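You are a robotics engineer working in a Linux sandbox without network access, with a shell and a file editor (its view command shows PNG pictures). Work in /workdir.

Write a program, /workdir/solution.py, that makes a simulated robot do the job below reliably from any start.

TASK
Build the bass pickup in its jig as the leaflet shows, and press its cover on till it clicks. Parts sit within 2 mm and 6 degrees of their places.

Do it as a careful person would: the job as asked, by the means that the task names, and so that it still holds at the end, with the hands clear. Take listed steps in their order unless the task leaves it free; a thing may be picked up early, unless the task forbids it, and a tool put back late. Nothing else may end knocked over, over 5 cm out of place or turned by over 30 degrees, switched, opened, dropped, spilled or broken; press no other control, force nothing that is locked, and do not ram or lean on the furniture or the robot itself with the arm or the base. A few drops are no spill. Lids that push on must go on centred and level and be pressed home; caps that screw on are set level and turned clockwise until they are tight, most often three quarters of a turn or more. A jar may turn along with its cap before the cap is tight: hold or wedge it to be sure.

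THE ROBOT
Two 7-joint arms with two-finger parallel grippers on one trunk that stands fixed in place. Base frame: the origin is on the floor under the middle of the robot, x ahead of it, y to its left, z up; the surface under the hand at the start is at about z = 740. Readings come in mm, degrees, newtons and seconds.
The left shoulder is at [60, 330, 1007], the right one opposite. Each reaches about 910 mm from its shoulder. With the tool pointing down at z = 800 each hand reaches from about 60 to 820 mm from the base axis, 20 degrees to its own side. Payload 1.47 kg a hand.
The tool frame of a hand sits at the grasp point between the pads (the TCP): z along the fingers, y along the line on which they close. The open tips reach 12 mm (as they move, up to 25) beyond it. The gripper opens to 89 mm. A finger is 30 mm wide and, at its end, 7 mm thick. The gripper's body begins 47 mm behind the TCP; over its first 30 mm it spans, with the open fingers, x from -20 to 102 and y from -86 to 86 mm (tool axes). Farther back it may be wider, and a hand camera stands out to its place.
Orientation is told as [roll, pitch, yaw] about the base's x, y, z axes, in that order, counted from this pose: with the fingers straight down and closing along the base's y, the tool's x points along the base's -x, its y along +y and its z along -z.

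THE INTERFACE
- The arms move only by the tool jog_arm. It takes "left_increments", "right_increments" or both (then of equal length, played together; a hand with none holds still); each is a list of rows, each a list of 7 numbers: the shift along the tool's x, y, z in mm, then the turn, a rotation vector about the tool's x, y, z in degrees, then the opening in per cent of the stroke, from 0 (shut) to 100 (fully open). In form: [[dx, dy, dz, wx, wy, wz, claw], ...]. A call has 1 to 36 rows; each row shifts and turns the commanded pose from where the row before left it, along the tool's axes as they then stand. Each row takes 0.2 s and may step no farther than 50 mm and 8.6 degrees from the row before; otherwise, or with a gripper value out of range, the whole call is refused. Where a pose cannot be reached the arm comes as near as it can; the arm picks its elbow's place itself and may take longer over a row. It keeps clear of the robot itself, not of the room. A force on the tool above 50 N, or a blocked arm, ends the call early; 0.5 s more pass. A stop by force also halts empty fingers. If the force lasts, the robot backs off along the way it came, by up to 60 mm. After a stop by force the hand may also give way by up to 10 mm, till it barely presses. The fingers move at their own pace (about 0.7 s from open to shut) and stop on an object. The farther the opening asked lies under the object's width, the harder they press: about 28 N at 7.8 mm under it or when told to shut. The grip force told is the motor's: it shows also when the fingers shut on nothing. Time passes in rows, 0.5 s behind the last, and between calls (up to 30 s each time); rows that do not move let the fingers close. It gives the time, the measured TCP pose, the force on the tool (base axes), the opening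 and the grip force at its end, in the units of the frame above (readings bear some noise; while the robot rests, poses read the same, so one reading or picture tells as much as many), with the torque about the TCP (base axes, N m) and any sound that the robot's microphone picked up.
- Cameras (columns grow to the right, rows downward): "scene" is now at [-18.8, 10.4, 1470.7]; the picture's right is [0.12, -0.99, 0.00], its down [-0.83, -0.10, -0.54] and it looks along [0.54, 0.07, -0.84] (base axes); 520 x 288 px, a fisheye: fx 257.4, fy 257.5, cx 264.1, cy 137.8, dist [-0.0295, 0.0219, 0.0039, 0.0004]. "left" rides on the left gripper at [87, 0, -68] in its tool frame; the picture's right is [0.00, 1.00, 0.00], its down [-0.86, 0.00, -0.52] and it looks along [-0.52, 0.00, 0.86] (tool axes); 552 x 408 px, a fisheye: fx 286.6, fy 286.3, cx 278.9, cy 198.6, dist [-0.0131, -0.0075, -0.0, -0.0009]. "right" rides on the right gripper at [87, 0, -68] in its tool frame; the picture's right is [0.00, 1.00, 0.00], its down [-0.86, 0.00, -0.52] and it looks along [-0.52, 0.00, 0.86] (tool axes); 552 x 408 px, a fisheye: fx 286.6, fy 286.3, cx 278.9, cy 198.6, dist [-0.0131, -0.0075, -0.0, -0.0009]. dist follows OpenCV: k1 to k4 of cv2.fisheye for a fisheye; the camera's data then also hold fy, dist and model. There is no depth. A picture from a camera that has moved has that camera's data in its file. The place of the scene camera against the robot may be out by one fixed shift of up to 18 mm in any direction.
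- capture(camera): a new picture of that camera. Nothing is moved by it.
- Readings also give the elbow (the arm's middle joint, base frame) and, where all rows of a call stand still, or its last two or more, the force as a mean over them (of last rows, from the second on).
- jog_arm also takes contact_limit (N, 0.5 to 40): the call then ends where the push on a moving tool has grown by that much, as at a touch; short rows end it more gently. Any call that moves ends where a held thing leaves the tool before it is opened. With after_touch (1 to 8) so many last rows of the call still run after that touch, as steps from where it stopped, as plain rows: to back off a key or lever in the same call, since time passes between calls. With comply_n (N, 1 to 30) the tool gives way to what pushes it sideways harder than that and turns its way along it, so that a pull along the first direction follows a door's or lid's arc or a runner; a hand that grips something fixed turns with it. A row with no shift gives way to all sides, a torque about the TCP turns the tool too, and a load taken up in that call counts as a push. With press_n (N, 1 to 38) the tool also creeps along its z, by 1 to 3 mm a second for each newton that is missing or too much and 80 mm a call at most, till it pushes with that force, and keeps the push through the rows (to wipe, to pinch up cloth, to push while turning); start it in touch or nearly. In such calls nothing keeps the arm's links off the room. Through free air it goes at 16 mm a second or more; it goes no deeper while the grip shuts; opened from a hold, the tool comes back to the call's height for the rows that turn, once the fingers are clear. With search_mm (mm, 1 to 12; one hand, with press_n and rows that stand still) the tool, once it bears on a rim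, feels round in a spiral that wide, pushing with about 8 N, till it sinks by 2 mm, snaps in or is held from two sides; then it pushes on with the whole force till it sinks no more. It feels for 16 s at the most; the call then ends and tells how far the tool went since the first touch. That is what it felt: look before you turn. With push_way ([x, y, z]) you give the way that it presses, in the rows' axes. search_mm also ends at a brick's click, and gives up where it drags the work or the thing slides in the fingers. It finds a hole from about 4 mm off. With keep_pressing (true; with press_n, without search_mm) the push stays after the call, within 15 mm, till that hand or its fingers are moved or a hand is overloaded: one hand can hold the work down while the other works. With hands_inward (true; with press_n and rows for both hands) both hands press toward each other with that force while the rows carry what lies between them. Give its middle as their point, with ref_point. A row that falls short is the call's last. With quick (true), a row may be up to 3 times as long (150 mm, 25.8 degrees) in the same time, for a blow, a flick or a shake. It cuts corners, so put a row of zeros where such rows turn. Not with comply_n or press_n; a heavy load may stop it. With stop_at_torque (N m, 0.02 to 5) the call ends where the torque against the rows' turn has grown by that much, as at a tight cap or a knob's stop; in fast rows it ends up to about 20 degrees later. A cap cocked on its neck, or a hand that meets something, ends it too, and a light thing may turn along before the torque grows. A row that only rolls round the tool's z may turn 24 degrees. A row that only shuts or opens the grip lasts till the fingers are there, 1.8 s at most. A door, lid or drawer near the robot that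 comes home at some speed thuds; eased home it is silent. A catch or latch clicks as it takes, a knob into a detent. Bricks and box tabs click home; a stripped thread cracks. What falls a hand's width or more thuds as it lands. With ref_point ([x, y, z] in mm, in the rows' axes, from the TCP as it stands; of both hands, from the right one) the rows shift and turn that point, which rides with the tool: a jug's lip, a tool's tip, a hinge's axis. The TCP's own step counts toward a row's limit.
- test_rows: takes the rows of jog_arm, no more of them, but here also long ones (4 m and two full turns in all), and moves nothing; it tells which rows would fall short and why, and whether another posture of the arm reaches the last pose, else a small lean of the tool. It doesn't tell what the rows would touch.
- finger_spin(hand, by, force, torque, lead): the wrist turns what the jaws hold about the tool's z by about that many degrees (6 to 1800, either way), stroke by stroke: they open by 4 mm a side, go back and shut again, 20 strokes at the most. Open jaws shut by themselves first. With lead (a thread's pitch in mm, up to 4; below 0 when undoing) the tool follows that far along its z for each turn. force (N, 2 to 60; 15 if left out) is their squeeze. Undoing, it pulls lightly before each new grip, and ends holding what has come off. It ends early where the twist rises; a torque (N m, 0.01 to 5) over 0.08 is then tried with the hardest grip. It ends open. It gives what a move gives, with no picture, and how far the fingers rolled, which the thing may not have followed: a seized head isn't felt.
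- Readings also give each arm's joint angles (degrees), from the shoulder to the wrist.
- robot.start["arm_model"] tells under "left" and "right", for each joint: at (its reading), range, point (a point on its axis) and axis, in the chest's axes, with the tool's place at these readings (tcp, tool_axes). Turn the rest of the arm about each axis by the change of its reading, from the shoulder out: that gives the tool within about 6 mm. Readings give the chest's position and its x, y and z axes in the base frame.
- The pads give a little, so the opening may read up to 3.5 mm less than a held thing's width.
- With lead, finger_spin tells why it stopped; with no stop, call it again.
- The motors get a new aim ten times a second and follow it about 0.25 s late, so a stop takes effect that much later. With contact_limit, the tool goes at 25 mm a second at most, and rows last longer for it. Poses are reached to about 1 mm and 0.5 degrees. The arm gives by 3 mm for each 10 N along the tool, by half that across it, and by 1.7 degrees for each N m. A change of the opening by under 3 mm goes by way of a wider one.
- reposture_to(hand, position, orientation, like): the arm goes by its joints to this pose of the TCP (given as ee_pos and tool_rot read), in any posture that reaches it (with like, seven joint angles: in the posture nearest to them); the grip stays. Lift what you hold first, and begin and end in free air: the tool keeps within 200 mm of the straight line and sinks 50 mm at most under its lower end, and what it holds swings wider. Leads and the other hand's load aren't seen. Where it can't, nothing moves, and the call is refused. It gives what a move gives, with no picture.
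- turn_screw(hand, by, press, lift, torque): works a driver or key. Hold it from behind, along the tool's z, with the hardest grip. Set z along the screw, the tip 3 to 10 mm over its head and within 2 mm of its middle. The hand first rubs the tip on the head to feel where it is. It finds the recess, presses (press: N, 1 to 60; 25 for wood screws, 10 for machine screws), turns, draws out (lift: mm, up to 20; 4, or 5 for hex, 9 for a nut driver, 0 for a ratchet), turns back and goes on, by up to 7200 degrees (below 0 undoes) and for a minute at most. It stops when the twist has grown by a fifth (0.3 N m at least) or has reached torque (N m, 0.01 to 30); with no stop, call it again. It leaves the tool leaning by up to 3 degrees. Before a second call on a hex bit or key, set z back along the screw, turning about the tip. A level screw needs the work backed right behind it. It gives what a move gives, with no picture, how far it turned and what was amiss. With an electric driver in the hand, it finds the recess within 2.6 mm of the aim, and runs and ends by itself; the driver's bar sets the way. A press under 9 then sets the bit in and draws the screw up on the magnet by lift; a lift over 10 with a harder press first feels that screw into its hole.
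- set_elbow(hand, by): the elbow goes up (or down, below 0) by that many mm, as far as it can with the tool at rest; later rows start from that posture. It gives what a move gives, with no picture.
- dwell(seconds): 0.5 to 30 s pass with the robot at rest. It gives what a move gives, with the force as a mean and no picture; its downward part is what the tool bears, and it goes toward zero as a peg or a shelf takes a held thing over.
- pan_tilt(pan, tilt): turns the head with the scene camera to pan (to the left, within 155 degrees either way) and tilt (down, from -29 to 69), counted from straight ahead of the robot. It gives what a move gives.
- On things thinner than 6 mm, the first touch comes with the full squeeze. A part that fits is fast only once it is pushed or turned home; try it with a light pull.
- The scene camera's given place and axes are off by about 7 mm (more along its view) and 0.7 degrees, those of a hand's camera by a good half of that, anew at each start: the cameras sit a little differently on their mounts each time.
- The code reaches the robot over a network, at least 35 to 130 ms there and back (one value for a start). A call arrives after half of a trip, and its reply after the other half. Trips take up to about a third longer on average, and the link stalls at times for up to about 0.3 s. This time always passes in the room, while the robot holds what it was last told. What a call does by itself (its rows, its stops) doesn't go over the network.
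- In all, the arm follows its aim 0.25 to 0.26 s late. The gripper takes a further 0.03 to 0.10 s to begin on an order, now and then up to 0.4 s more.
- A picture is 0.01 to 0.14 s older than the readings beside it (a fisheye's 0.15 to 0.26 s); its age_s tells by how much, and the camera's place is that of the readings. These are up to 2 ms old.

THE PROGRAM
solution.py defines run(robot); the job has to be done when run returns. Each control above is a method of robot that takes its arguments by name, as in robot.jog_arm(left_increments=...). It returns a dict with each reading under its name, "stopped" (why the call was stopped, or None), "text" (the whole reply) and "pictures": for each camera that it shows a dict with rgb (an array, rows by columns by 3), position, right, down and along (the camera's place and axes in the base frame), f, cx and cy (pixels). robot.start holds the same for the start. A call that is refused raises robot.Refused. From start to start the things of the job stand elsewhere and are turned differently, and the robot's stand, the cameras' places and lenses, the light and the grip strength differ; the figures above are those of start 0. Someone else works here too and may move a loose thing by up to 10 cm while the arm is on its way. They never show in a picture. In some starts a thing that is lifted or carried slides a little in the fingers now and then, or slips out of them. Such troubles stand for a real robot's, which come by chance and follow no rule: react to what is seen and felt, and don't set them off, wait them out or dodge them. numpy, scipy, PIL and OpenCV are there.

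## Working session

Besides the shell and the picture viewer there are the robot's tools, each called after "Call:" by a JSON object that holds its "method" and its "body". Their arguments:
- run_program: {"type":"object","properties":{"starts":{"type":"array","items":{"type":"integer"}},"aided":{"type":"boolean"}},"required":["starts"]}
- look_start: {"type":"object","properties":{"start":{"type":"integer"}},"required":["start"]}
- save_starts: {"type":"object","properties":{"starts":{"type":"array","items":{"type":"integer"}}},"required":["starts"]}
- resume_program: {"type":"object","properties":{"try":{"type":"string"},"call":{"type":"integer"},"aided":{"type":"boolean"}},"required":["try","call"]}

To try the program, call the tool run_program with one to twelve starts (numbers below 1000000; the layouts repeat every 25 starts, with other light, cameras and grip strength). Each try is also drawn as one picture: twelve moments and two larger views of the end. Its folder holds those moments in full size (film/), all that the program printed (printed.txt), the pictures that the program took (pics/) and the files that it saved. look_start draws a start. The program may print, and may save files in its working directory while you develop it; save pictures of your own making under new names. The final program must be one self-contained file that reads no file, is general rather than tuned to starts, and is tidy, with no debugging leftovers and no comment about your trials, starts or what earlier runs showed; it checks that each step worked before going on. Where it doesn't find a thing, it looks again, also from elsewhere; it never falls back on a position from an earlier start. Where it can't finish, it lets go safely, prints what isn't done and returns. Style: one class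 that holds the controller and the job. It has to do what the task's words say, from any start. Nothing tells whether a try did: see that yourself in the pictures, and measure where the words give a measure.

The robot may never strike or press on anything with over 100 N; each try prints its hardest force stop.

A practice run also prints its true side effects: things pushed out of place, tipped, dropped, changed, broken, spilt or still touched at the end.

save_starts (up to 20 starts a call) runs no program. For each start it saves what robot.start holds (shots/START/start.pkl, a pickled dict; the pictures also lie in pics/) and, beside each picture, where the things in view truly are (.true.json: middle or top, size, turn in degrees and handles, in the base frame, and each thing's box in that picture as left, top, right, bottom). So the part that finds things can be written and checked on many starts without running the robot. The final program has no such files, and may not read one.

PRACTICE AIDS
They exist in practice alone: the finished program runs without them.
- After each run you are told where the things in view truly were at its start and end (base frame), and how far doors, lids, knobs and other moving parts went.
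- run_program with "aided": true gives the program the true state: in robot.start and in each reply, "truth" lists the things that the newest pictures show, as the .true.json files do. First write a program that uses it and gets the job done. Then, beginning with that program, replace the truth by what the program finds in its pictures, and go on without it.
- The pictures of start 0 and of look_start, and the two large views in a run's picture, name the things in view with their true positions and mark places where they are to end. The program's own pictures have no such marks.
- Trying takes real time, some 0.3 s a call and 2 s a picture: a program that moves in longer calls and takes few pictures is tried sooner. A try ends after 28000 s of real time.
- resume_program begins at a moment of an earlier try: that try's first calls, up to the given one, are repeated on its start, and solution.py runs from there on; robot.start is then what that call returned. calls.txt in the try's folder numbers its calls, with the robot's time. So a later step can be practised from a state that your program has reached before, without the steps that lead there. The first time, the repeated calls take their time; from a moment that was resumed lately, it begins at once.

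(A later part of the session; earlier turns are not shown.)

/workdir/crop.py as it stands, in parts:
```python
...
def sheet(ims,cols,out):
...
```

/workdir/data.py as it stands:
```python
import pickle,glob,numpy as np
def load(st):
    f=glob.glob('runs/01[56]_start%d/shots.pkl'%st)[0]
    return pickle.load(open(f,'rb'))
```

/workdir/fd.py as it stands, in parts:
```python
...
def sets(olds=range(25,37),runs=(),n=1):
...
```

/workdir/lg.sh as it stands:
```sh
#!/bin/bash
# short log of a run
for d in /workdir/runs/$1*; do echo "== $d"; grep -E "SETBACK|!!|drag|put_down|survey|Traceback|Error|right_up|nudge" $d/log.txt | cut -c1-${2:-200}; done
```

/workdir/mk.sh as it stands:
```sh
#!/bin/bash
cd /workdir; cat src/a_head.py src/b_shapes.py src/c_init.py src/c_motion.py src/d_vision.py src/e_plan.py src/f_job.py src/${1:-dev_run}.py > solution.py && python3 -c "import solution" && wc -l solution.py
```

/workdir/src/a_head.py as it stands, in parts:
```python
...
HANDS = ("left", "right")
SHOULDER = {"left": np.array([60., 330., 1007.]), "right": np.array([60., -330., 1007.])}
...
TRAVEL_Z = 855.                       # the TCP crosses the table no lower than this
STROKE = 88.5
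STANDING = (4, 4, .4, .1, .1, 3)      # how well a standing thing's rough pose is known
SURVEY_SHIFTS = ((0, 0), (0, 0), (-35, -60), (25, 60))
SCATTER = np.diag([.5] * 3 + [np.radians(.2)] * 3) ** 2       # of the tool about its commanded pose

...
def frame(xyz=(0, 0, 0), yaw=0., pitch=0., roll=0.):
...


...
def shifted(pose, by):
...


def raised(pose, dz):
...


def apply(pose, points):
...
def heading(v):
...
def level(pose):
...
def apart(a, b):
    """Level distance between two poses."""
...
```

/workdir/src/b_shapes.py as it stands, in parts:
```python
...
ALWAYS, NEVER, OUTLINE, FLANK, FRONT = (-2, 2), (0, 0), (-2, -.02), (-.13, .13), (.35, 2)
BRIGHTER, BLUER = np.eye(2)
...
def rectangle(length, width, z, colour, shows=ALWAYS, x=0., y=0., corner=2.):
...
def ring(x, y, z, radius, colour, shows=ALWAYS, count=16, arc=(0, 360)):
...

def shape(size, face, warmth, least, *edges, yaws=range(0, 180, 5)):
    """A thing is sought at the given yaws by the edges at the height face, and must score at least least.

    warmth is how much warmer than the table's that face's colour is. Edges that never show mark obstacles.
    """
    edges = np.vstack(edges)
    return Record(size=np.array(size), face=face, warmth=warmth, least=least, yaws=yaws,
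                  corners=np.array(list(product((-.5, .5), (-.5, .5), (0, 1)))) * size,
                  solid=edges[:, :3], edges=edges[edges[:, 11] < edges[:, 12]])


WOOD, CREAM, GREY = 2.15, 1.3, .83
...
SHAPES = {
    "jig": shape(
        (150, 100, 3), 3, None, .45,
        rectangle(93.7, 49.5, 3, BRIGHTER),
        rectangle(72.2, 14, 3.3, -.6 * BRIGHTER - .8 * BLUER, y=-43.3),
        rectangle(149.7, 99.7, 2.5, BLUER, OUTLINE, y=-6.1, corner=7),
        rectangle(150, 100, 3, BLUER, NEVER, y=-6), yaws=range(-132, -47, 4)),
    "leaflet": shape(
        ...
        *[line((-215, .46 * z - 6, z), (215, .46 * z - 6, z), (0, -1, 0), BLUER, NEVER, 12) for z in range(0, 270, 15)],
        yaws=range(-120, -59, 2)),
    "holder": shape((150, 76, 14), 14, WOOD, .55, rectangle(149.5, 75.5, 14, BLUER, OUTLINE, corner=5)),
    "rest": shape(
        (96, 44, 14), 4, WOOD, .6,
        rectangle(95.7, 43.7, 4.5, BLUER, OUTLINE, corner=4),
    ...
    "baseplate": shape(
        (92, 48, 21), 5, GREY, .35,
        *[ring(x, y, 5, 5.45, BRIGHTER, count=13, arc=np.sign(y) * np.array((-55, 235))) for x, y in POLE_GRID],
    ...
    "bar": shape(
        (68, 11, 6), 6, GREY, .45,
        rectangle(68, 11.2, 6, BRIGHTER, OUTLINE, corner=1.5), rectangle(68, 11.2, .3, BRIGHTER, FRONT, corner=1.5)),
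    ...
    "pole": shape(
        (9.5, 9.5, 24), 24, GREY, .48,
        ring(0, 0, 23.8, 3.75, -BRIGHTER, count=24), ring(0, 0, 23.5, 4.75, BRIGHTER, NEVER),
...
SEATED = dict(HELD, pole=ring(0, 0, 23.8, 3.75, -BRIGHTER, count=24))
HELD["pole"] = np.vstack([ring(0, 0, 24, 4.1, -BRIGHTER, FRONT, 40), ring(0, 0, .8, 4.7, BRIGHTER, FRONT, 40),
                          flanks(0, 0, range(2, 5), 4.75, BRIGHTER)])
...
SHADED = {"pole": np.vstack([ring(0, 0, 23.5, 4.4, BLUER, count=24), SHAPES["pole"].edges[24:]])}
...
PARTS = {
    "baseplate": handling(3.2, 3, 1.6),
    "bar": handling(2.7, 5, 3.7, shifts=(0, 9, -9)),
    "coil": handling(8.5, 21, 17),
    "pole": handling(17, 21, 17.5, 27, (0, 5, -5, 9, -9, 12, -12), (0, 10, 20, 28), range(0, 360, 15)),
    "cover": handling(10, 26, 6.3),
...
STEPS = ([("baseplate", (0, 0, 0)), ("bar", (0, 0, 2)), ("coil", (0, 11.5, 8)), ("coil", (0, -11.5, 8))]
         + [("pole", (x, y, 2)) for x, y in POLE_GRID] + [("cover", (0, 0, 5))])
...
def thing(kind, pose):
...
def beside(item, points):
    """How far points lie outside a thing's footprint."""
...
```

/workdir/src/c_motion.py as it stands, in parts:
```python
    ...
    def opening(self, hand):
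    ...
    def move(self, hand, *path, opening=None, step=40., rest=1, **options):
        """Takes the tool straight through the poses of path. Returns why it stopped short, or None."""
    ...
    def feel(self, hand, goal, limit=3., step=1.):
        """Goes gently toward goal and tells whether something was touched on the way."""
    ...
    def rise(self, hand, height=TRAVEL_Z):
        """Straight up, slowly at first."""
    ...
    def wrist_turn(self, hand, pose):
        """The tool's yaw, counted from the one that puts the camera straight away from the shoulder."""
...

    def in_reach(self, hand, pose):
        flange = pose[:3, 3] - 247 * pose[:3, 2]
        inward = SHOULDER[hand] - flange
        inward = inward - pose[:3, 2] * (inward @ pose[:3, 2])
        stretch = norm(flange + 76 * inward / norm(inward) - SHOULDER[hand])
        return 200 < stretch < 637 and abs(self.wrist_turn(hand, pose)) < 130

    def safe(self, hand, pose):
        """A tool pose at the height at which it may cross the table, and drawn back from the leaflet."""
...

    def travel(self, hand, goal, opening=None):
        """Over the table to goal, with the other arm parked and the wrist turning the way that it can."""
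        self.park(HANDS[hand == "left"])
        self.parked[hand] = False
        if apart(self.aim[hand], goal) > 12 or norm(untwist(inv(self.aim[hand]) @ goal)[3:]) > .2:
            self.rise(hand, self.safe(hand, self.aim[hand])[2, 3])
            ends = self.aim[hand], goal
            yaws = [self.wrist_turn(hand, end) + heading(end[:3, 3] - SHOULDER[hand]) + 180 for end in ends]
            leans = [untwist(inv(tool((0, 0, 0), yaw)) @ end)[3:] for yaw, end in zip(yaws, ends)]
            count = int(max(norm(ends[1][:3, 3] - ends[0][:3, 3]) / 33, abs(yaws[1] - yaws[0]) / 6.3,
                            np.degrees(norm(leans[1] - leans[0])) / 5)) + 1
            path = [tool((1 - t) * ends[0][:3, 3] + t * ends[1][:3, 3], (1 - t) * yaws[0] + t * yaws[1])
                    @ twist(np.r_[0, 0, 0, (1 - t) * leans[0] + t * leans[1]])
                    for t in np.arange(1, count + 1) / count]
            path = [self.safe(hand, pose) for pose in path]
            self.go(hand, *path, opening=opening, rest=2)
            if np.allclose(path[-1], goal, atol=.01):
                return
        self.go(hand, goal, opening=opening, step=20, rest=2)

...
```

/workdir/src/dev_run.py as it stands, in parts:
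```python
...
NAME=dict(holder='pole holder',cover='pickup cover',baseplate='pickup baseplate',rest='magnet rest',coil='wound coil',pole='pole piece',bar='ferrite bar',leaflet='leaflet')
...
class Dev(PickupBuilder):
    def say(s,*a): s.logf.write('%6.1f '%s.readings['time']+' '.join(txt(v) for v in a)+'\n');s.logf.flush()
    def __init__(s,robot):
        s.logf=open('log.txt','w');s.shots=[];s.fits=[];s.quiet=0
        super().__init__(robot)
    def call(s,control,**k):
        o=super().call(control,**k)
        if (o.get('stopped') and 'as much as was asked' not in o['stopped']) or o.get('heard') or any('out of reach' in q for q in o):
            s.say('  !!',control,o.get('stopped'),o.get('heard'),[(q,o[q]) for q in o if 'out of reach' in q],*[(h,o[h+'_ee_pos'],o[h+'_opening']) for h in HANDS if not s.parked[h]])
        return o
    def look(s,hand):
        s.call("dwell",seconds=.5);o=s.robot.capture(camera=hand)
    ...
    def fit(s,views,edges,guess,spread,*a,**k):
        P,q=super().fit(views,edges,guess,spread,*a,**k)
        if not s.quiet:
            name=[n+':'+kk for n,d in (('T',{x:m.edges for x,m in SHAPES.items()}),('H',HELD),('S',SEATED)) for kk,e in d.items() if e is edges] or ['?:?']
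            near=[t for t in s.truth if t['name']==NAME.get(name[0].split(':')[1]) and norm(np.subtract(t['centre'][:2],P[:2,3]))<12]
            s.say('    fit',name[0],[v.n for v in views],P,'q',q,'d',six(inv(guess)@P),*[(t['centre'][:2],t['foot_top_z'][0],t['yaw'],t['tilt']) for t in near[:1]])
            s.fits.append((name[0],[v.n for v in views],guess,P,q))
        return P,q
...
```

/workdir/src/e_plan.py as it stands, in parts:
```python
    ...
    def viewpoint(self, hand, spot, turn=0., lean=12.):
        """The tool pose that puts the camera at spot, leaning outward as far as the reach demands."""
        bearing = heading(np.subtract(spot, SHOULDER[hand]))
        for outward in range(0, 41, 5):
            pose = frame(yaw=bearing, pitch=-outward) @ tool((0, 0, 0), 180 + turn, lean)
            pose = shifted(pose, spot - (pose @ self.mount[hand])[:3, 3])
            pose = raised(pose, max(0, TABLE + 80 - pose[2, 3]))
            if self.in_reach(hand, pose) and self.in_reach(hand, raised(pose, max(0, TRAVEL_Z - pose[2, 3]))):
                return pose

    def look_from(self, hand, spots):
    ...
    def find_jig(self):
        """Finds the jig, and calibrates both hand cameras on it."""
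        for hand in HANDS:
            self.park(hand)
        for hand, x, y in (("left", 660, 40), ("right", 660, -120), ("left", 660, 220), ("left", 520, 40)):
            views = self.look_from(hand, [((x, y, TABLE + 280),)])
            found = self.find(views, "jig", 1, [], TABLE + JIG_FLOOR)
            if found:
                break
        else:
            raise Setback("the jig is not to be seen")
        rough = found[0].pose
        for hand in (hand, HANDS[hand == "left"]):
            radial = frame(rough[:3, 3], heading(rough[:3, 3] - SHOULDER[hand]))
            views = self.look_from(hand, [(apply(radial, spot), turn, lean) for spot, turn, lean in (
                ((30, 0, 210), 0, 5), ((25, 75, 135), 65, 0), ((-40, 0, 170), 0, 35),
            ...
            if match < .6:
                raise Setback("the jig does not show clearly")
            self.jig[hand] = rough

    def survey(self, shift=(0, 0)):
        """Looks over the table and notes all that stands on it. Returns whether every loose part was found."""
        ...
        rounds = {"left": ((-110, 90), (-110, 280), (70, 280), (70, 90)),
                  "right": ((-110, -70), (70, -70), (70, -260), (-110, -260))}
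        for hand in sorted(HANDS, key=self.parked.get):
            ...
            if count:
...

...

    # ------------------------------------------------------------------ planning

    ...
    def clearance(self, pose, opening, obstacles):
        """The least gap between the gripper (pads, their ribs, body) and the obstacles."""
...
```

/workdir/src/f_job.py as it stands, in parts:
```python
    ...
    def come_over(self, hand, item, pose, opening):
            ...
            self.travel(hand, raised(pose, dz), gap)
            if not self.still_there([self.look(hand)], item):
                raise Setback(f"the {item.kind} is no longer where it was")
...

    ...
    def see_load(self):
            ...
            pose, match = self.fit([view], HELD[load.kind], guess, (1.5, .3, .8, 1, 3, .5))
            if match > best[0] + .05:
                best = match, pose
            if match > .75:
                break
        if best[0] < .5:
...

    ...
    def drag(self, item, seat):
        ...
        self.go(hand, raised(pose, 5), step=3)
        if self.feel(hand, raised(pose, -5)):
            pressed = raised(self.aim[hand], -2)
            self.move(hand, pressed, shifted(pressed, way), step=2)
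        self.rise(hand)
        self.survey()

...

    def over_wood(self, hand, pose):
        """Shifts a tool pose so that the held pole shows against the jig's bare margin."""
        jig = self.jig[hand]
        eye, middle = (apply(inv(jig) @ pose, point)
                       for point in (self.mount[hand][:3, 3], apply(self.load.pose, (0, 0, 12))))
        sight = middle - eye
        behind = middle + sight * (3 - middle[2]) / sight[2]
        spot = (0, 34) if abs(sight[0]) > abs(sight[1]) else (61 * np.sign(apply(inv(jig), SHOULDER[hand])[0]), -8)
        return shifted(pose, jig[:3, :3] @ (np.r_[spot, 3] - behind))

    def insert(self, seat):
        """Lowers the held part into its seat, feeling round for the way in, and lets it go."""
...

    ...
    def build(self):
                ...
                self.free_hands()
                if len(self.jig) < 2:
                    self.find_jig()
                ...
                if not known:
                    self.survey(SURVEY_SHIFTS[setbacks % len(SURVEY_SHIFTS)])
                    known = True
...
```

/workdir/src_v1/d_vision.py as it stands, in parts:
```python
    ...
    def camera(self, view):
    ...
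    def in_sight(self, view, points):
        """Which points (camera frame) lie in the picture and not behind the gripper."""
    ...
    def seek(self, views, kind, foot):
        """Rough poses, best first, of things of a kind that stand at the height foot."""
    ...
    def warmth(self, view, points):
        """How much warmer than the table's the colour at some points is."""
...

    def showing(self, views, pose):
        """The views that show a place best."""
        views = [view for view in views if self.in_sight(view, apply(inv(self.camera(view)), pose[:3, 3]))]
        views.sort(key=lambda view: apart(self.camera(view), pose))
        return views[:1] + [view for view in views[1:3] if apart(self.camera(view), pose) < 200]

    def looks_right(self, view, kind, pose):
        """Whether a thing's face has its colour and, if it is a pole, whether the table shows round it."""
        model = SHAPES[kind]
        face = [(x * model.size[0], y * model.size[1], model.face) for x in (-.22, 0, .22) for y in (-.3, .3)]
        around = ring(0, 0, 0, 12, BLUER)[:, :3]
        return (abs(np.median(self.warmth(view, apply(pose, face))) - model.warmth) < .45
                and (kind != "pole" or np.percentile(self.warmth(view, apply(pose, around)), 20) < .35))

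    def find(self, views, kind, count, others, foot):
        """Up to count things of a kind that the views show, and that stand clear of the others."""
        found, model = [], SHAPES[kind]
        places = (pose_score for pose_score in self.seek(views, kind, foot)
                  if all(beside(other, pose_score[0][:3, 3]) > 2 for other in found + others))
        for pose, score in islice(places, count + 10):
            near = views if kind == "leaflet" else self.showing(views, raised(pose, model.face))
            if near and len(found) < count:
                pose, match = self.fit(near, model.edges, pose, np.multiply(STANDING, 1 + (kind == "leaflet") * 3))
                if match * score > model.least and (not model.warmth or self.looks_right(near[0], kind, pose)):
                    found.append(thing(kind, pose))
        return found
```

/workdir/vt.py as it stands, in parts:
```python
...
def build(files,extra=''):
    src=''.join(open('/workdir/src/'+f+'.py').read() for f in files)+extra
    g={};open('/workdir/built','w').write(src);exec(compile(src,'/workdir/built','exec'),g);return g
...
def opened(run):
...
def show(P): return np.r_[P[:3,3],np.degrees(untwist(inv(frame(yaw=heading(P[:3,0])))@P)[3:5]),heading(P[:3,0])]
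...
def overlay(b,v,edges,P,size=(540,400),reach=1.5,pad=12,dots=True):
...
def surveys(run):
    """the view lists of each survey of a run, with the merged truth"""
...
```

```bash
cd /workdir; python3 - <<'E'
def sub(p,a,b):
    s=open(p).read();assert a in s,(p,a);open(p,'w').write(s.replace(a,b))
def between(p,a,b,new):
    s=open(p).read();i=s.index(a);j=s.index(b,i) if b else len(s);open(p,'w').write(s[:i]+new+s[j:])
p='src/b_shapes.py'
sub(p,'ring(0, 0, 24, 4.1, -BRIGHTER, FRONT, 40)','ring(0, 0, 24, 3.85, -BRIGHTER, FRONT, 40)')
sub(p,'(96, 44, 14), 4, WOOD, .6,','(96, 44, 14), 4, WOOD, .65,')
sub(p,'(92, 48, 21), 5, GREY, .35,','(92, 48, 21), 5, GREY, .38,')
sub(p,'(9.5, 9.5, 24), 24, GREY, .48,','(9.5, 9.5, 24), 24, GREY, .5,')
sub(p,'(68, 11, 6), 6, GREY, .45,','(68, 11, 6), 6, GREY, .45,')
p='src/d_vision.py'
between(p,'    def showing(',None,'''    def showing(self, views, pose):
        """The two views that show a place best."""
        views = [view for view in views if self.in_sight(view, apply(inv(self.camera(view)), pose[:3, 3]))]
        return sorted(views, key=lambda view: apart(self.camera(view), pose))[:2]

    def looks_right(self, view, item, on):
        """Whether a thing's face has its colour and, for the plain ones, whether the table shows round them."""
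        model = SHAPES[item.kind]
        face = [(x * model.size[0], y * model.size[1], model.face) for x in (-.22, 0, .22) for y in (-.3, .3)]
        around = rectangle(*model.size[:2] + 14, 0, BLUER)[:, :3]
        table = (self.warmth(view, apply(item.pose, around)) < .35).mean()
        return (abs(np.median(self.warmth(view, apply(item.pose, face))) - model.warmth) < .4
                and (on or table >= {"pole": .2, "bar": .7}.get(item.kind, 0)))

    def find(self, views, kind, count, others, foot, on=None):
        """Up to count things of a kind that stand at the height foot, clear of the others and perhaps on a thing."""
        found, model = [], SHAPES[kind]
        places = ((pose, score) for pose, score in self.seek(views, kind, foot)
                  if all(beside(other, pose[:3, 3]) > 2 for other in found + others)
                  and (not on or beside(on, pose[:3, 3]) < 2)
                  and (not self.jig or abs(pose[1, 3] - self.jig["left"][1, 3]) < BENCH))
        for pose, score in islice(places, count + 12):
            near = [views] if kind == "leaflet" else [[view] for view in self.showing(views, raised(pose, model.face))]
            for shown in near:
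                fitted, match = self.fit(shown, model.edges, pose, STANDING if model.warmth else UNSURE)
                item = thing(kind, fitted)
                if match * score > model.least and (not model.warmth or self.looks_right(shown[0], item, on)):
                    found.append(thing(kind, level(fitted)))
                    break
            if len(found) == count:
                break
        return found

''')
p='src/a_head.py'
sub(p,'SURVEY_SHIFTS = ((0, 0), (0, 0), (-35, -60), (25, 60))\n','UNSURE = (12, 12, 4, 1, 1, 8)\nBENCH = 500.                          # the work lies no farther than this to either side of the jig\n')
p='src/e_plan.py'
sub(p,'''        rough = found[0].pose
        for hand in (hand, HANDS[hand == "left"]):''','''        rough, jigs = found[0].pose, {}
        for hand in (hand, HANDS[hand == "left"]):''')
sub(p,'''            self.jig[hand] = rough
''','''            jigs[hand] = rough
        self.jig = jigs
''')
between(p,'    def survey(','    # ------------------------------------------------------------------ planning','''    def survey(self):
        """Looks over the table and notes all that stands on it; once more from elsewhere if a part is missing."""
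        wanted, views = sorted(kind for kind, _ in STEPS[len(self.built):]), []
        rounds = {"left": ((-110, 90), (-110, 280), (70, 280), (70, 90)),
                  "right": ((-110, -70), (70, -70), (70, -260), (-110, -260))}
        for dx, dy in ((0, 0), (-60, 75)):
            for hand in sorted(HANDS, key=self.parked.get):
                spots = [self.jig[hand][:3, 3] + (x + dx, y + dy * np.sign(y), 240) for x, y in rounds[hand]]
                views += self.look_from(hand, [(spot, 0, lean) for spot, lean in zip(spots, (12, 18, 25, 18))])
            self.things, self.surveyed = self.identify(views, wanted), views
            if wanted == sorted(item.kind for item in self.things if item.kind in PARTS):
                break

    def identify(self, views, wanted):
        table, things = self.table("left"), [thing("jig", self.jig["left"])]
        for kind in ("holder", "cover", "baseplate", "rest", "coil", "pole", "bar"):
            count = wanted.count(kind) if kind in PARTS else 1
            for rest in [item for item in things if item.kind == "rest" and kind == "bar" and count]:
                bars = self.find(views, kind, 1, [], table + 14, rest)
                things, count = things + bars, count - len(bars)
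            if count:
                things += self.find(views, kind, count, things, table)
        return things + self.find(views, "leaflet", 1, [], table)

    def still_there(self, view, item):
        """Corrects a thing's pose from a new view, if it is still about where it was."""
        looks = [SHAPES[item.kind].edges] + ([SHADED[item.kind]] if item.kind in SHADED else [])
        pose, match = max((self.fit([view], edges, item.pose, STANDING) for edges in looks), key=lambda fit: fit[1])
        if match > .5:
            item.pose = raised(pose, (item.pose[2, 3] - pose[2, 3]) / 2)
        return match > .5

''')
sub(p,"for spot, lean in zip(spots, (12, 18, 25, 18))])","for spot, lean in zip(spots, (12, 12, 25, 25))])")
sub(p,'"right": ((-110, -70), (70, -70), (70, -260), (-110, -260))}','"right": ((-110, -70), (-110, -260), (70, -260), (70, -70))}')
p='src/c_motion.py'
between(p,'    def in_reach(','    def travel(','''    def stretch(self, hand, pose):
        """How far the wrist is from the shoulder at a tool pose."""
        flange = pose[:3, 3] - 247 * pose[:3, 2]
        inward = SHOULDER[hand] - flange
        inward = inward - pose[:3, 2] * (inward @ pose[:3, 2])
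        return norm(flange + 76 * inward / norm(inward) - SHOULDER[hand])

    def in_reach(self, hand, pose):
        return abs(self.wrist_turn(hand, pose)) < 130 and all(
            200 < self.stretch(hand, raised(pose, dz)) < REACH for dz in (0, max(0, TRAVEL_Z - pose[2, 3])))

    def drawn_in(self, hand, pose):
        """A tool pose, drawn toward the shoulder till it is in reach and clear of the leaflet."""
        leaflet = [apply(item.pose, SHAPES[item.kind].solid) for item in self.things if item.kind == "leaflet"]
        inward = apply(frame(yaw=heading(SHOULDER[hand] - pose[:3, 3])), (4, 0, 0))
        while self.stretch(hand, pose) > REACH or (leaflet and self.clearance(pose, 0, leaflet[0]) < 1.5):
            pose = shifted(pose, inward)
        return pose

    def aloft(self, hand, pose):
        """A tool pose, raised to where the fingers or their load may cross the table."""
        height = TRAVEL_Z
        if self.load and self.load.hand == hand:
            underside = apply(pose @ self.load.pose, SHAPES[self.load.kind].corners)[:, 2].min()
            near_jig = np.clip((190 - apart(pose, self.jig[hand])) / 40, 0, 1)
            height = pose[2, 3] - underside + self.table(hand) + 36 + 20 * near_jig
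        return raised(pose, max(0, height - pose[2, 3]))

''')
sub(p,'self.rise(hand, self.safe(hand, self.aim[hand])[2, 3])','self.rise(hand, self.aloft(hand, self.aim[hand])[2, 3])')
sub(p,'path = [self.safe(hand, pose) for pose in path]','path = [self.drawn_in(hand, self.aloft(hand, pose)) for pose in path]')
sub('src/a_head.py','STROKE =','REACH = 637.                          # from the shoulder to the wrist\nSTROKE =')
p='src/e_plan.py'
sub(p,'''            if self.in_reach(hand, pose) and self.in_reach(hand, raised(pose, max(0, TRAVEL_Z - pose[2, 3]))):
                return pose''','''            if self.in_reach(hand, pose):
                return pose''')
sub(p,'''            if self.in_reach(hand, pose) and self.in_reach(hand, raised(pose, max(0, TRAVEL_Z - pose[2, 3]))):
''','''            if self.in_reach(hand, pose):
''')
p='src/f_job.py'
sub(p,'self.still_there([self.look(hand)], item)','self.still_there(self.look(hand), item)')
sub(p,'''            if match > best[0] + .05:
                best = match, pose
            if match > .75:
''','''            if match > best[0] + .1:
                best = match, pose
            if match > .7:
''')
between(p,'    def over_wood(','    def insert(','''    def over_wood(self, hand, pose):
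        """Shifts a tool pose so that the foot of the held pole shows against the jig's bare margin."""
        jig = self.jig[hand]
        eye, foot = (apply(inv(jig) @ pose, point) for point in (self.mount[hand][:3, 3], self.load.pose[:3, 3]))
        behind = foot + (foot - eye) * (3 - foot[2]) / (foot - eye)[2]
        spot = (63 * np.sign(apply(inv(jig), SHOULDER[hand])[0]), -8, 3)
        return self.drawn_in(hand, shifted(pose, jig[:3, :3] @ (spot - behind)))

''')
sub(p,'''        if self.feel(hand, raised(pose, -5)):
            pressed = raised(self.aim[hand], -2)
            self.move(hand, pressed, shifted(pressed, way), step=2)
''','''        self.feel(hand, raised(pose, -7), 2)
        pressed = raised(self.aim[hand], -2)
        self.move(hand, pressed, shifted(pressed, way), step=2)
''')
sub(p,'''                if len(self.jig) < 2:''','''                if not self.jig:''')
sub(p,'self.survey(SURVEY_SHIFTS[setbacks % len(SURVEY_SHIFTS)])','self.survey()')
p='src/dev_run.py'
sub(p,'''        return o
    def look''','''        s.watch(control,o)
        return o
    def watch(s,control,o):
        T=o.get('truth') or [];held=None
        if s.load:
            P=s.pose(s.load.hand);want=apply(P@s.load.pose,(0,0,SHAPES[s.load.kind].size[2]/2))
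            c=[t for t in T if t['name']==NAME[s.load.kind]]
            if c:
                held=min(c,key=lambda t:norm(want-t['centre']));rel=apply(inv(P),held['centre'])
                key=getattr(s.load,'rel',None)
                if key is None: s.load.rel=rel
                elif norm(rel-key)>1.9: s.say('  ~~ SLID',s.load.kind,rel-key,held['centre'],'tilt',held['tilt'],'open',s.opening(s.load.hand),control);s.load.rel=rel
        for t in T:
            if t is held or t['name'] not in NAME.values(): continue
            same=[u for u in s.seen if u['name']==t['name'] and norm(np.subtract(u['centre'],t['centre']))<1.8]
            if not same:
                s.seen.append(t)
                if s.things and not any(NAME.get(i.kind)==t['name'] and norm(i.pose[:2,3]-t['centre'][:2])<2.5 for i in s.things) and t['name']!='leaflet' and not(norm(s.jig['left'][:2,3]-t['centre'][:2])<40 and t['tilt']<3):
                    s.say('  ~~ NEW',t['name'],t['centre'],t['yaw'],t['tilt'],control,*[s.pose(h)[:3,3] for h in HANDS if not s.parked[h]])
    def set_fingers(s,hand,opening):
        super().set_fingers(hand,opening)
        if opening==0: s.say('    shut',s.opening(hand),s.readings[hand+'_gripper_force'])
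    def look''')
sub(p,"s.quiet=0\n","s.quiet=0;s.seen=[]\n")
sub(p,"        if not s.quiet:\n","        if not s.quiet and sum(f[1]==[v.n for v in views] for f in s.fits[-3:])<3:\n")
E
sed -i 's/SETBACK|/SETBACK|~~|/' lg.sh; ./mk.sh
cat > t.py <<'E'
from fd import *
for name,b,SV,T in sets(olds=(),runs=('020_start25','020_start32','020_start34'),n=5):
    if name!='020_start34' and SV[0].n>40: continue
    t=time.time();th=b.identify(SV,sorted(k for k,_ in STEPS))
    print(name,SV[0].n,{k:sum(i.kind==k for i in th) for k in SHAPES},[show(i.pose)[:3] for i in th if i.kind in('bar','leaflet')],round(time.time()-t,1))
E
python3 t.py
```

```text
1059 solution.py
020_start25 28 {'jig': 1, 'leaflet': 1, 'holder': 1, 'rest': 1, 'baseplate': 1, 'bar': 1, 'coil': 2, 'pole': 8, 'cover': 1} [array([541.42, 103.17, 754.36]), array([827.55,  83.41, 744.85])] 6.5
020_start32 11 {'jig': 1, 'leaflet': 1, 'holder': 1, 'rest': 1, 'baseplate': 1, 'bar': 1, 'coil': 2, 'pole': 8, 'cover': 1} [array([471.08,  85.47, 753.75]), array([706.  , 106.76, 745.45])] 6.6
020_start32 24 {'jig': 1, 'leaflet': 1, 'holder': 1, 'rest': 1, 'baseplate': 0, 'bar': 1, 'coil': 2, 'pole': 8, 'cover': 1} [array([471.09,  85.07, 753.76]), array([706.11, 106.82, 745.56])] 7.8
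020_start32 32 {'jig': 1, 'leaflet': 1, 'holder': 1, 'rest': 1, 'baseplate': 0, 'bar': 1, 'coil': 2, 'pole': 8, 'cover': 1} [array([470.22,  84.95, 753.73]), array([706.57, 106.76, 743.58])] 7.8
020_start34 11 {'jig': 1, 'leaflet': 1, 'holder': 1, 'rest': 1, 'baseplate': 1, 'bar': 1, 'coil': 2, 'pole': 8, 'cover': 1} [array([541.53, 116.27, 754.47]), array([821.16, 130.16, 745.55])] 6.8
020_start34 21 {'jig': 1, 'leaflet': 1, 'holder': 1, 'rest': 1, 'baseplate': 1, 'bar': 1, 'coil': 2, 'pole': 8, 'cover': 1} [array([541.44, 116.26, 754.47]), array([821.12, 130.15, 745.87])] 6.3
020_start34 31 {'jig': 1, 'leaflet': 1, 'holder': 1, 'rest': 1, 'baseplate': 1, 'bar': 1, 'coil': 2, 'pole': 8, 'cover': 1} [array([541.76, 116.27, 754.47]), array([821.28, 130.42, 745.43])] 6.4
020_start34 41 {'jig': 1, 'leaflet': 1, 'holder': 1, 'rest': 1, 'baseplate': 1, 'bar': 1, 'coil': 2, 'pole': 8, 'cover': 1} [array([541.43, 116.49, 754.48]), array([821.42, 130.17, 745.39])] 6.2
020_start34 55 {'jig': 1, 'leaflet': 1, 'holder': 1, 'rest': 0, 'baseplate': 0, 'bar': 0, 'coil': 2, 'pole': 8, 'cover': 1} [array([820.98, 130.3 , 746.5 ])] 9.2
```

```bash
cd /workdir; cat > t.py <<'E'
from fd import *
b,S=surveys('020_start34');ims=[]
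for SV,T in S[4:7]:
  for kind,foot in (('rest',740),('bar',754)):
    for P,s in b.seek(SV,kind,foot)[:40]:
        if norm(P[:2,3]-(535,116))>25: continue
        for v in b.showing(SV,P):
            Q,m=b.fit([v],SHAPES[kind].edges,P,STANDING)
            print(SV[0].n,kind,show(Q),'%.2f %.2f'%(s,m),b.looks_right(v,thing(kind,Q),True))
            if len(ims)<4: ims.append(overlay(b,v,SHAPES[kind].edges,Q,size=(400,300),pad=25))
        break
sheet(ims,4,'v/a.png')
E
python3 t.py
```

```text
55 rest [539.79 116.5  740.    -0.     0.    91.28] 0.93 0.89 False
55 rest [539.12 115.73 740.01   0.     0.    90.31] 0.93 0.95 False
55 bar [526.51 115.04 754.07  -0.    -0.    90.94] 0.88 1.00 True
55 bar [525.99 114.75 754.09  -0.     0.    90.66] 0.88 1.00 True
64 rest [540.64 116.39 740.23  -0.     0.    91.85] 0.93 0.88 False
64 rest [540.53 116.88 739.99   0.     0.    91.77] 0.93 0.90 False
64 bar [525.3  114.94 754.08  -0.     0.    91.8 ] 0.72 0.67 True
64 bar [526.46 115.22 754.     0.     0.    91.05] 0.72 0.91 True
72 rest [537.74 116.68 739.85  -0.     0.01  91.19] 0.90 0.89 False
72 rest [536.93 114.88 740.02   0.     0.    90.73] 0.90 0.79 False
72 bar [526.26 115.13 754.07   0.    -0.    90.83] 0.84 1.00 True
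72 bar [525.75 114.4  754.08  -0.     0.01  90.95] 0.84 1.00 True
```

View /workdir/v/a.png

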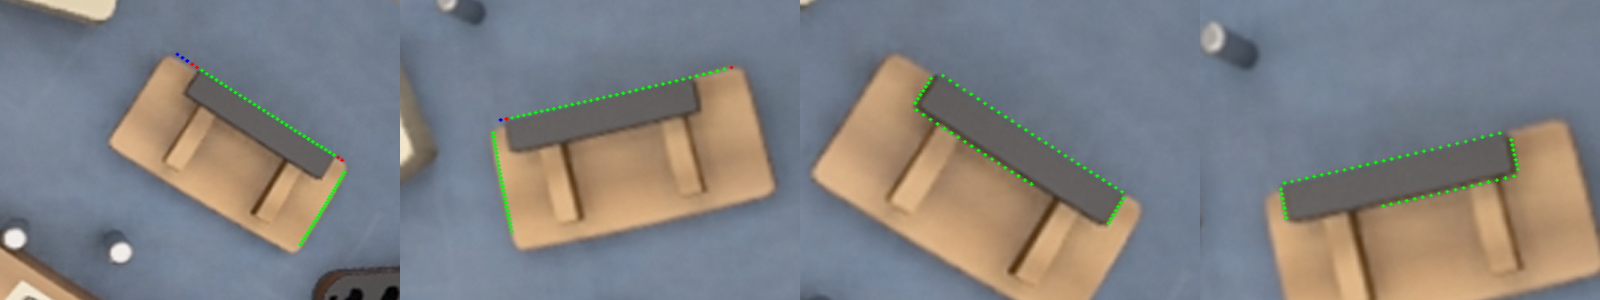

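```bash
cd /workdir; python3 - <<'E'
def sub(p,a,b):
    s=open(p).read();assert a in s,(p,a);open(p,'w').write(s.replace(a,b))
p='src/d_vision.py'
sub(p,'''        return (abs(np.median(self.warmth(view, apply(item.pose, face))) - model.warmth) < .4
''','''        return ((abs(self.warmth(view, apply(item.pose, face)) - model.warmth) < .4).mean() >= .5
''')
sub(p,"STANDING if model.warmth else UNSURE)","model.spread)")
p='src/b_shapes.py'
sub(p,"yaws=range(0, 180, 5)):","yaws=range(0, 180, 5), spread=STANDING):")
sub(p,"least=least, yaws=yaws,","least=least, yaws=yaws, spread=spread,")
sub(p,"yaws=range(-132, -47, 4)),","yaws=range(-132, -47, 4), spread=(12, 12, 5, 1, 1, 8)),")
sub(p,"yaws=range(-120, -59, 2)),","yaws=range(-120, -59, 2), spread=(16, 16, .4, .4, .4, 12)),")
sub('src/a_head.py','UNSURE = (12, 12, 4, 1, 1, 8)\n','')
E
cat > /tmp/ed.py <<'E'
def sub(p,a,b):
    p='/workdir/src/'+p+'.py';s=open(p).read();assert a in s,(p,a);open(p,'w').write(s.replace(a,b))
def between(p,a,b,new):
    p='/workdir/src/'+p+'.py';s=open(p).read();i=s.index(a);j=s.index(b,i) if b else len(s);open(p,'w').write(s[:i]+new+s[j:])
E
cp /tmp/ed.py ed.py; ./mk.sh
```

```text
1058 solution.py
```

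Call:
{"method": "run_program", "body": {"starts": [25,34,32,30], "aided": true}}

```text
start 25: the program ran to its end; ended at 625 s after 394 calls; force stops 0; side effects: none; picture: runs/021_start25/film.png
truly, at the start (base frame, mm): pickup baseplate middle [588.0, 238.0, 750.0], turned -102.0 degrees; ferrite bar middle [541.0, 103.0, 757.0], turned -97.0 degrees; wound coil middle [603.0, 36.0, 746.0], turned -95.0 degrees; wound coil middle [699.0, 322.0, 746.0], turned 147.0 degrees; pole piece middle [491.0, 215.0, 752.0], turned 129.0 degrees; pole piece middle [683.0, 192.0, 752.0], turned 156.0 degrees; pole piece middle [575.0, -75.0, 752.0], turned 37.0 degrees; pole piece middle [759.0, 115.0, 752.0], turned -86.0 degrees; pole piece middle [503.0, -90.0, 752.0], turned 81.0 degrees; pole piece middle [671.0, 261.0, 752.0], turned 5.0 degrees; pole piece middle [558.0, -3.0, 752.0], turned 38.0 degrees; pole piece middle [592.0, 159.0, 752.0], turned 63.0 degrees; pickup cover middle [531.0, -176.0, 750.0], turned 173.0 degrees; magnet rest middle [541.0, 103.0, 747.0], turned -97.0 degrees; pole holder middle [685.0, -130.0, 747.0], turned -90.0 degrees
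truly, at the end (base frame, mm): pickup baseplate middle [675.0, 60.0, 769.0], turned 90.0 degrees; ferrite bar middle [675.0, 61.0, 764.0], turned -90.0 degrees; wound coil middle [603.0, 36.0, 746.0], turned -95.0 degrees; wound coil middle [699.0, 322.0, 746.0], turned 147.0 degrees; pole piece middle [491.0, 215.0, 752.0], turned 129.0 degrees; pole piece middle [683.0, 192.0, 752.0], turned 156.0 degrees; pole piece middle [575.0, -75.0, 752.0], turned 37.0 degrees; pole piece middle [759.0, 115.0, 752.0], turned -86.0 degrees; pole piece middle [503.0, -90.0, 752.0], turned 81.0 degrees; pole piece middle [671.0, 261.0, 752.0], turned 5.0 degrees; pole piece middle [558.0, -3.0, 752.0], turned 38.0 degrees; pole piece middle [592.0, 159.0, 752.0], turned 63.0 degrees; pickup cover middle [531.0, -176.0, 750.0], turned 173.0 degrees; magnet rest middle [541.0, 103.0, 747.0], turned -97.0 degrees
Setback: the bar does not sit in its seat
Setback: the bar is not to be seen
Setback: the bar is not to be seen
Setback: the bar is not to be seen
Setback: the bar is not to be seen
Setback: the bar is not to be seen
built 1 robot time 624.5 real 573

start 34: the program ran to its end; ended at 819 s after 563 calls; force stops 0; side effects: none; picture: runs/021_start34/film.png
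truly, at the start (base frame, mm): pickup baseplate middle [763.0, 191.0, 751.0], turned 95.0 degrees; ferrite bar middle [541.0, 116.0, 757.0], turned -88.0 degrees; wound coil middle [552.0, 224.0, 746.0], turned -63.0 degrees; wound coil middle [678.0, 325.0, 746.0], turned 13.0 degrees; pole piece middle [616.0, -40.0, 752.0], turned -25.0 degrees; pole piece middle [698.0, -210.0, 752.0], turned 152.0 degrees; pole piece middle [577.0, -125.0, 752.0], turned -109.0 degrees; pole piece middle [476.0, 66.0, 752.0], turned -150.0 degrees; pole piece middle [737.0, 99.0, 752.0], turned 177.0 degrees; pole piece middle [527.0, -106.0, 752.0], turned -122.0 degrees; pole piece middle [595.0, 97.0, 752.0], turned -7.0 degrees; pole piece middle [613.0, 62.0, 752.0], turned -104.0 degrees; pickup cover middle [518.0, -13.0, 750.0], turned 110.0 degrees; magnet rest middle [541.0, 116.0, 747.0], turned -88.0 degrees; pole holder middle [685.0, -80.0, 747.0], turned -90.0 degrees
truly, at the end (base frame, mm): wound coil middle [664.0, 110.0, 773.0], turned -90.0 degrees; pole piece middle [664.0, 138.0, 773.0], turned -5.0 degrees; pole piece middle [664.0, 119.0, 773.0], turned 171.0 degrees; pole piece middle [687.0, 100.0, 773.0], turned -68.0 degrees; pole piece middle [686.0, 138.0, 773.0], turned -143.0 degrees; pole piece middle [664.0, 100.0, 773.0], turned 152.0 degrees; pole piece middle [686.0, 119.0, 773.0], turned -94.0 degrees; pole piece middle [687.0, 82.0, 773.0], turned -29.0 degrees; pole piece middle [664.0, 82.0, 773.0], turned -127.0 degrees; pickup cover middle [675.0, 110.0, 773.0], turned 90.0 degrees; magnet rest middle [541.0, 116.0, 747.0], turned -88.0 degrees
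Setback: the pole is no longer where it was
Setback: the pole is no longer where it was
built 13 robot time 818.8 real 612

start 32: the program ran to its end; ended at 1041 s after 664 calls; force stops 0; side effects: none; picture: runs/021_start32/film.png
truly, at the start (base frame, mm): pickup baseplate middle [421.0, 377.0, 750.0], turned 120.0 degrees; ferrite bar middle [471.0, 85.0, 757.0], turned -83.0 degrees; wound coil middle [536.0, 277.0, 746.0], turned 161.0 degrees; wound coil middle [456.0, 222.0, 746.0], turned 100.0 degrees; pole piece middle [469.0, -29.0, 752.0], turned 4.0 degrees; pole piece middle [547.0, 23.0, 752.0], turned -122.0 degrees; pole piece middle [662.0, -147.0, 752.0], turned -28.0 degrees; pole piece middle [641.0, -230.0, 752.0], turned 33.0 degrees; pole piece middle [502.0, -120.0, 752.0], turned 23.0 degrees; pole piece middle [399.0, 36.0, 752.0], turned -151.0 degrees; pole piece middle [661.0, -38.0, 752.0], turned -101.0 degrees; pickup cover middle [428.0, -178.0, 750.0], turned 84.0 degrees; pole holder middle [585.0, -80.0, 747.0], turned -90.0 degrees; magnet rest middle [471.0, 85.0, 747.0], turned -83.0 degrees; leaflet middle [802.0, 101.0, 873.0], turned -94.0 degrees
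truly, at the end (base frame, mm): pickup baseplate middle [575.0, 110.0, 769.0], turned 90.0 degrees; wound coil middle [564.0, 109.0, 773.0], turned 90.0 degrees; wound coil middle [587.0, 109.0, 773.0], turned 90.0 degrees; pole piece middle [564.0, 138.0, 773.0], turned 78.0 degrees; pole piece middle [587.0, 138.0, 773.0], turned -114.0 degrees; pickup cover middle [428.0, -178.0, 750.0], turned 84.0 degrees; tuning machine middle [655.0, -524.0, 758.0], turned -90.0 degrees; tuning machine middle [655.0, -586.0, 758.0], turned -90.0 degrees; magnet rest middle [471.0, 85.0, 747.0], turned -83.0 degrees; tuning machine middle [737.0, -524.0, 758.0], turned -90.0 degrees
Setback: the pole is no longer where it was
Setback: the pole is no longer where it was
Setback: the pole is no longer where it was
Setback: the pole is no longer where it was
Setback: the pole is no longer where it was
Setback: the pole is no longer where it was
Setback: the pole is no longer where it was
Setback: the pole is no longer where it was
Setback: the pole is no longer where it was
built 11 robot time 1040.8 real 886

start 30: the program ran to its end; ended at 681 s after 500 calls; force stops 0; side effects: none; picture: runs/021_start30/film.png
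truly, at the start (base frame, mm): pickup baseplate middle [461.0, 280.0, 750.0], turned 66.0 degrees; ferrite bar middle [464.0, 36.0, 757.0], turned -89.0 degrees; wound coil middle [546.0, 7.0, 746.0], turned 101.0 degrees; wound coil middle [515.0, 171.0, 746.0], turned 153.0 degrees; pole piece middle [551.0, -90.0, 752.0], turned 75.0 degrees; pole piece middle [444.0, -73.0, 752.0], turned -171.0 degrees; pole piece middle [531.0, -118.0, 752.0], turned -20.0 degrees; pole piece middle [615.0, -241.0, 752.0], turned -62.0 degrees; pole piece middle [505.0, 115.0, 752.0], turned 55.0 degrees; pole piece middle [742.0, -193.0, 752.0], turned 35.0 degrees; pole piece middle [706.0, -99.0, 752.0], turned 30.0 degrees; pole piece middle [670.0, -227.0, 752.0], turned 21.0 degrees; pickup cover middle [542.0, -229.0, 750.0], turned -93.0 degrees; magnet rest middle [464.0, 36.0, 747.0], turned -89.0 degrees; pole holder middle [635.0, -130.0, 747.0], turned -90.0 degrees
truly, at the end (base frame, mm): pickup baseplate middle [625.0, 60.0, 769.0], turned -90.0 degrees; wound coil middle [614.0, 61.0, 773.0], turned 90.0 degrees; wound coil middle [637.0, 61.0, 773.0], turned 90.0 degrees; pole piece middle [637.0, 32.0, 773.0], turned 98.0 degrees; pole piece middle [637.0, 89.0, 773.0], turned -146.0 degrees; pole piece middle [637.0, 51.0, 773.0], turned 5.0 degrees; pole piece middle [637.0, 70.0, 773.0], turned 47.0 degrees; pole piece middle [614.0, 51.0, 773.0], turned 64.0 degrees; pickup cover middle [625.0, 60.0, 773.0], turned -90.0 degrees; tuning machine middle [705.0, -574.0, 758.0], turned -90.0 degrees
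built 13 robot time 680.6 real 526
```

```bash
cd /workdir; ./lg.sh 021
```

```text
== /workdir/runs/021_start25
  86.9 survey
 202.0 SETBACK in inspect the bar does not sit in its seat
 204.5 survey
 274.0 survey
 359.8 survey
 442.4 survey
 525.7 survey
== /workdir/runs/021_start30
  85.0 survey
 238.3 drag <kind=coil pose=[545.54   7.55 740.12   0.     0.   101.49]> [ -0.37 -11.2    8.     0.     0.    -0.23]
 254.3   ~~ NEW wound coil [530.00, 7.00, 746.00] 101.00 0 jog_arm [531.2   6.7 777.4]
 255.8   ~~ NEW wound coil [527.00, 7.00, 746.00] 101.00 0 jog_arm [528.6   6.7 783.1]
 256.9 survey
 321.1   ~~ SLID coil [0.1  1.2  5.81] [614.00, 60.00, 773.00] tilt 0 open 28.20 jog_arm
 366.7   ~~ SLID pole [-0.75 -0.16  8.25] [637.00, 89.00, 773.00] tilt 0 open 15.20 jog_arm
 401.0   ~~ SLID pole [-0.78  0.11  8.01] [637.00, 70.00, 773.00] tilt 0 open 15.10 jog_arm
 436.3   ~~ SLID pole [-0.42  0.67  7.8 ] [637.00, 50.00, 773.00] tilt 0 open 15.60 jog_arm
 471.2   ~~ SLID pole [ 0.59 -0.31  9.51] [637.00, 32.00, 773.00] tilt 0 open 14.80 jog_arm
 512.6   ~~ SLID pole [-1.81  0.33 14.84] [613.00, 88.00, 773.00] tilt 0 open 15.30 jog_arm
 551.4   ~~ SLID pole [ 0.01 -0.54  8.  ] [614.00, 69.00, 773.00] tilt 0 open 15.40 jog_arm
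 585.6   ~~ SLID pole [-0.76  1.12  8.59] [614.00, 50.00, 773.00] tilt 0 open 15.50 jog_arm
 620.4   ~~ SLID pole [-4.39  0.04 13.3 ] [614.00, 32.00, 773.00] tilt 0 open 14.90 jog_arm
 671.9   !! jog_arm None snap [] [right, [625.90, 61.50, 806.70], 37.40]
== /workdir/runs/021_start32
  88.9 survey
 226.7   ~~ SLID coil [0.41 0.6  2.  ] [586.00, 110.00, 773.00] tilt 0 open 22.00 jog_arm
 267.8   ~~ SLID coil [0.15 0.61 5.1 ] [563.00, 110.00, 773.00] tilt 0 open 28.30 jog_arm
 303.1   ~~ SLID pole [0.21 0.66 7.8 ] [587.00, 138.00, 773.00] tilt 0 open 15.30 jog_arm
 338.4   ~~ SLID pole [ 0.68 -0.02  9.  ] [587.00, 119.00, 773.00] tilt 0 open 15.10 jog_arm
 374.1   ~~ SLID pole [ 0.1  -0.24  8.4 ] [587.00, 100.00, 773.00] tilt 0 open 15.40 jog_arm
 389.2 SETBACK in take the pole is no longer where it was
 391.7 survey
 431.1 SETBACK in take the pole is no longer where it was
 431.1 survey
 472.5 SETBACK in take the pole is no longer where it was
 475.0 survey
 538.8   ~~ SLID pole [ 0.46 -0.47  8.69] [586.00, 82.00, 773.00] tilt 0 open 15.40 jog_arm
 576.3   ~~ SLID pole [-0.21 -0.41  8.5 ] [563.00, 138.00, 773.00] tilt 0 open 15.20 jog_arm
 614.2   ~~ SLID pole [-6.81 -0.87 12.69] [564.00, 119.00, 773.00] tilt 0 open 15.00 jog_arm
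 656.1   ~~ SLID pole [ 0.86 -1.07  8.53] [564.00, 100.00, 773.00] tilt 0 open 15.00 jog_arm
 665.3 drag <kind=pole pose=[623.61  95.02 739.94   0.     0.     0.05]> [ 29.09 -11.6    2.     0.     0.     0.  ]
 699.9 SETBACK in drag the pole is no longer where it was
 702.4 survey
 732.7 drag <kind=pole pose=[623.95  95.09 739.95   0.     0.    -0.03]> [ 29.09 -11.6    2.     0.     0.     0.  ]
 766.5 SETBACK in drag the pole is no longer where it was
 769.0 survey
 799.5 drag <kind=pole pose=[624.1   95.13 739.94   0.     0.    -0.04]> [ 29.09 -11.6    2.     0.     0.     0.  ]
 834.2 SETBACK in drag the pole is no longer where it was
 836.8 survey
 867.3 drag <kind=pole pose=[623.49  95.41 739.95   0.     0.    -0.03]> [ 29.09 -11.6    2.     0.     0.     0.  ]
 902.1 SETBACK in drag the pole is no longer where it was
 905.0 survey
 936.0 drag <kind=pole pose=[623.97  95.27 739.95   0.     0.    -0.06]> [ 29.09 -11.6    2.     0.     0.     0.  ]
 968.8 SETBACK in drag the pole is no longer where it was
 971.2 survey
1001.5 drag <kind=pole pose=[623.93  95.35 739.95   0.     0.    -0.05]> [ 29.09 -11.6    2.     0.     0.     0.  ]
1035.4 SETBACK in drag the pole is no longer where it was
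== /workdir/runs/021_start34
  89.3 survey
 124.5 drag <kind=baseplate pose=[762.46 191.33 740.53   0.     0.    94.95]> [0. 0. 0. 0. 0. 0.]
 148.8   ~~ NEW pickup baseplate [747.00, 219.00, 750.00] 94.00 0 jog_arm [749.4 220.9 769.8]
 152.0 survey
 344.3   ~~ SLID coil [-0.63  0.36  4.  ] [663.00, 111.00, 773.00] tilt 0 open 28.50 jog_arm
 384.2   ~~ SLID pole [-0.24  0.93  8.3 ] [686.00, 139.00, 773.00] tilt 0 open 15.00 jog_arm
 421.8   ~~ SLID pole [-0.94  0.43  9.1 ] [686.00, 120.00, 773.00] tilt 0 open 15.20 jog_arm
 459.8   ~~ SLID pole [1.07 0.44 7.58] [687.00, 100.00, 773.00] tilt 0 open 15.20 jog_arm
 496.1   ~~ SLID pole [-0.63 -0.27  8.  ] [687.00, 82.00, 773.00] tilt 0 open 15.20 jog_arm
 533.2   ~~ SLID pole [ 1.17 -0.04  6.9 ] [663.00, 139.00, 773.00] tilt 0 open 15.30 jog_arm
 577.7   ~~ SLID pole [-1.68  0.26 10.7 ] [664.00, 119.00, 773.00] tilt 0 open 15.10 jog_arm
 622.1   ~~ SLID pole [-1.7   0.28  9.47] [664.00, 100.00, 773.00] tilt 0 open 15.40 jog_arm
 636.5 SETBACK in take the pole is no longer where it was
 639.5 survey
 684.9 SETBACK in take the pole is no longer where it was
 687.7 survey
 755.7   ~~ SLID pole [-0.47 -0.39  8.31] [664.00, 82.00, 773.00] tilt 0 open 15.40 jog_arm
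 807.5   !! jog_arm None snap [] [left, [675.40, 109.40, 806.80], 37.60]
```

```bash
cd /workdir; sed -i "s/        if s.load:\$/        if s.load and s.claw[s.load.hand]==0:/" src/dev_run.py; awk '$1>185 && $1<203' runs/021_start25/log.txt | cut -c1-200; for r in 32 34; do grep -B1 "SETBACK in take" runs/021_start$r/log.txt | grep fit| cut -c1-200; done
cat > t.py <<'E'
from vt import *
ims=[]
b,V,F=opened('021_start25')
f=[f for f in F if f[0]=='H:bar' or 'S:bar' in f[0]][-1];ims.append(overlay(b,V[f[1][0]],SEATED['bar'],f[3],size=(400,400),pad=20))
import re
for r in('021_start32','021_start34'):
    b,V,F=opened(r);L=open(glob.glob('runs/'+r+'/log.txt')[0]).read().split('\n')
    for i,l in enumerate(L):
        if 'SETBACK in take' in l:
            n=int(re.search(r'\[(\d+)\]',L[i-1]).group(1));f=[f for f in F if f[1]==[n]][-1]
            ims.append(overlay(b,V[n],SHADED['pole'],f[3],size=(400,400),pad=25))
sheet(ims,3,'v/a.png')
E
python3 t.py
```

```text
 188.0     fit H:bar [25] [675.55  60.01 774.1   -0.19   0.12  90.3 ] q 1.00 d [-0.3   0.    0.61  0.01  0.02 -0.  ] [[675.00, 61.00], 773.00, -90.00, 0]
 188.0  -> load [  0.54   0.    27.4  179.91  -0.   179.9 ]
 193.4     feel True at [675.1  61.  789.2] miss [-0.09 -0.05  1.89] F [0.30, 0.20, 0.60]
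 196.9 inspect left bar [-0.59  0.04  2.    0.    0.    0.07]
 202.0     fit S:bar [26] [674.47  60.75 760.9    0.03  -0.05 -89.68] q 0.44 d [-0.26 -0.7  -0.01  0.   -0.02 -0.16] [[675.00, 61.00], 761.00, -90.00, 0]
 202.0 SETBACK in inspect the bar does not sit in its seat
 389.2     fit ?:? [48] [546.43  22.94 739.96   0.    -0.     0.08] q 0.35 d [-1.04 -0.06  0.    0.   -0.   -0.11]
 431.1     fit ?:? [57] [547.84  23.53 739.94  -0.    -0.01  -0.15] q 0.30 d [ 1.03  1.29 -0.02 -0.   -0.01 -0.08]
 472.5     fit ?:? [67] [548.57  23.63 740.03  -0.     0.     0.16] q 0.33 d [ 0.07  0.97  0.08 -0.01  0.    0.  ]
 636.5     fit ?:? [74] [613.11  61.56 740.38  -0.     0.    -0.09] q 0.30 d [-0.21 -0.86 -0.08 -0.01  0.   -0.17]
 684.9     fit ?:? [84] [613.13  61.92 740.48  -0.     0.    -0.21] q 0.35 d [ 0.06 -0.18  0.02 -0.    0.   -0.  ]
```

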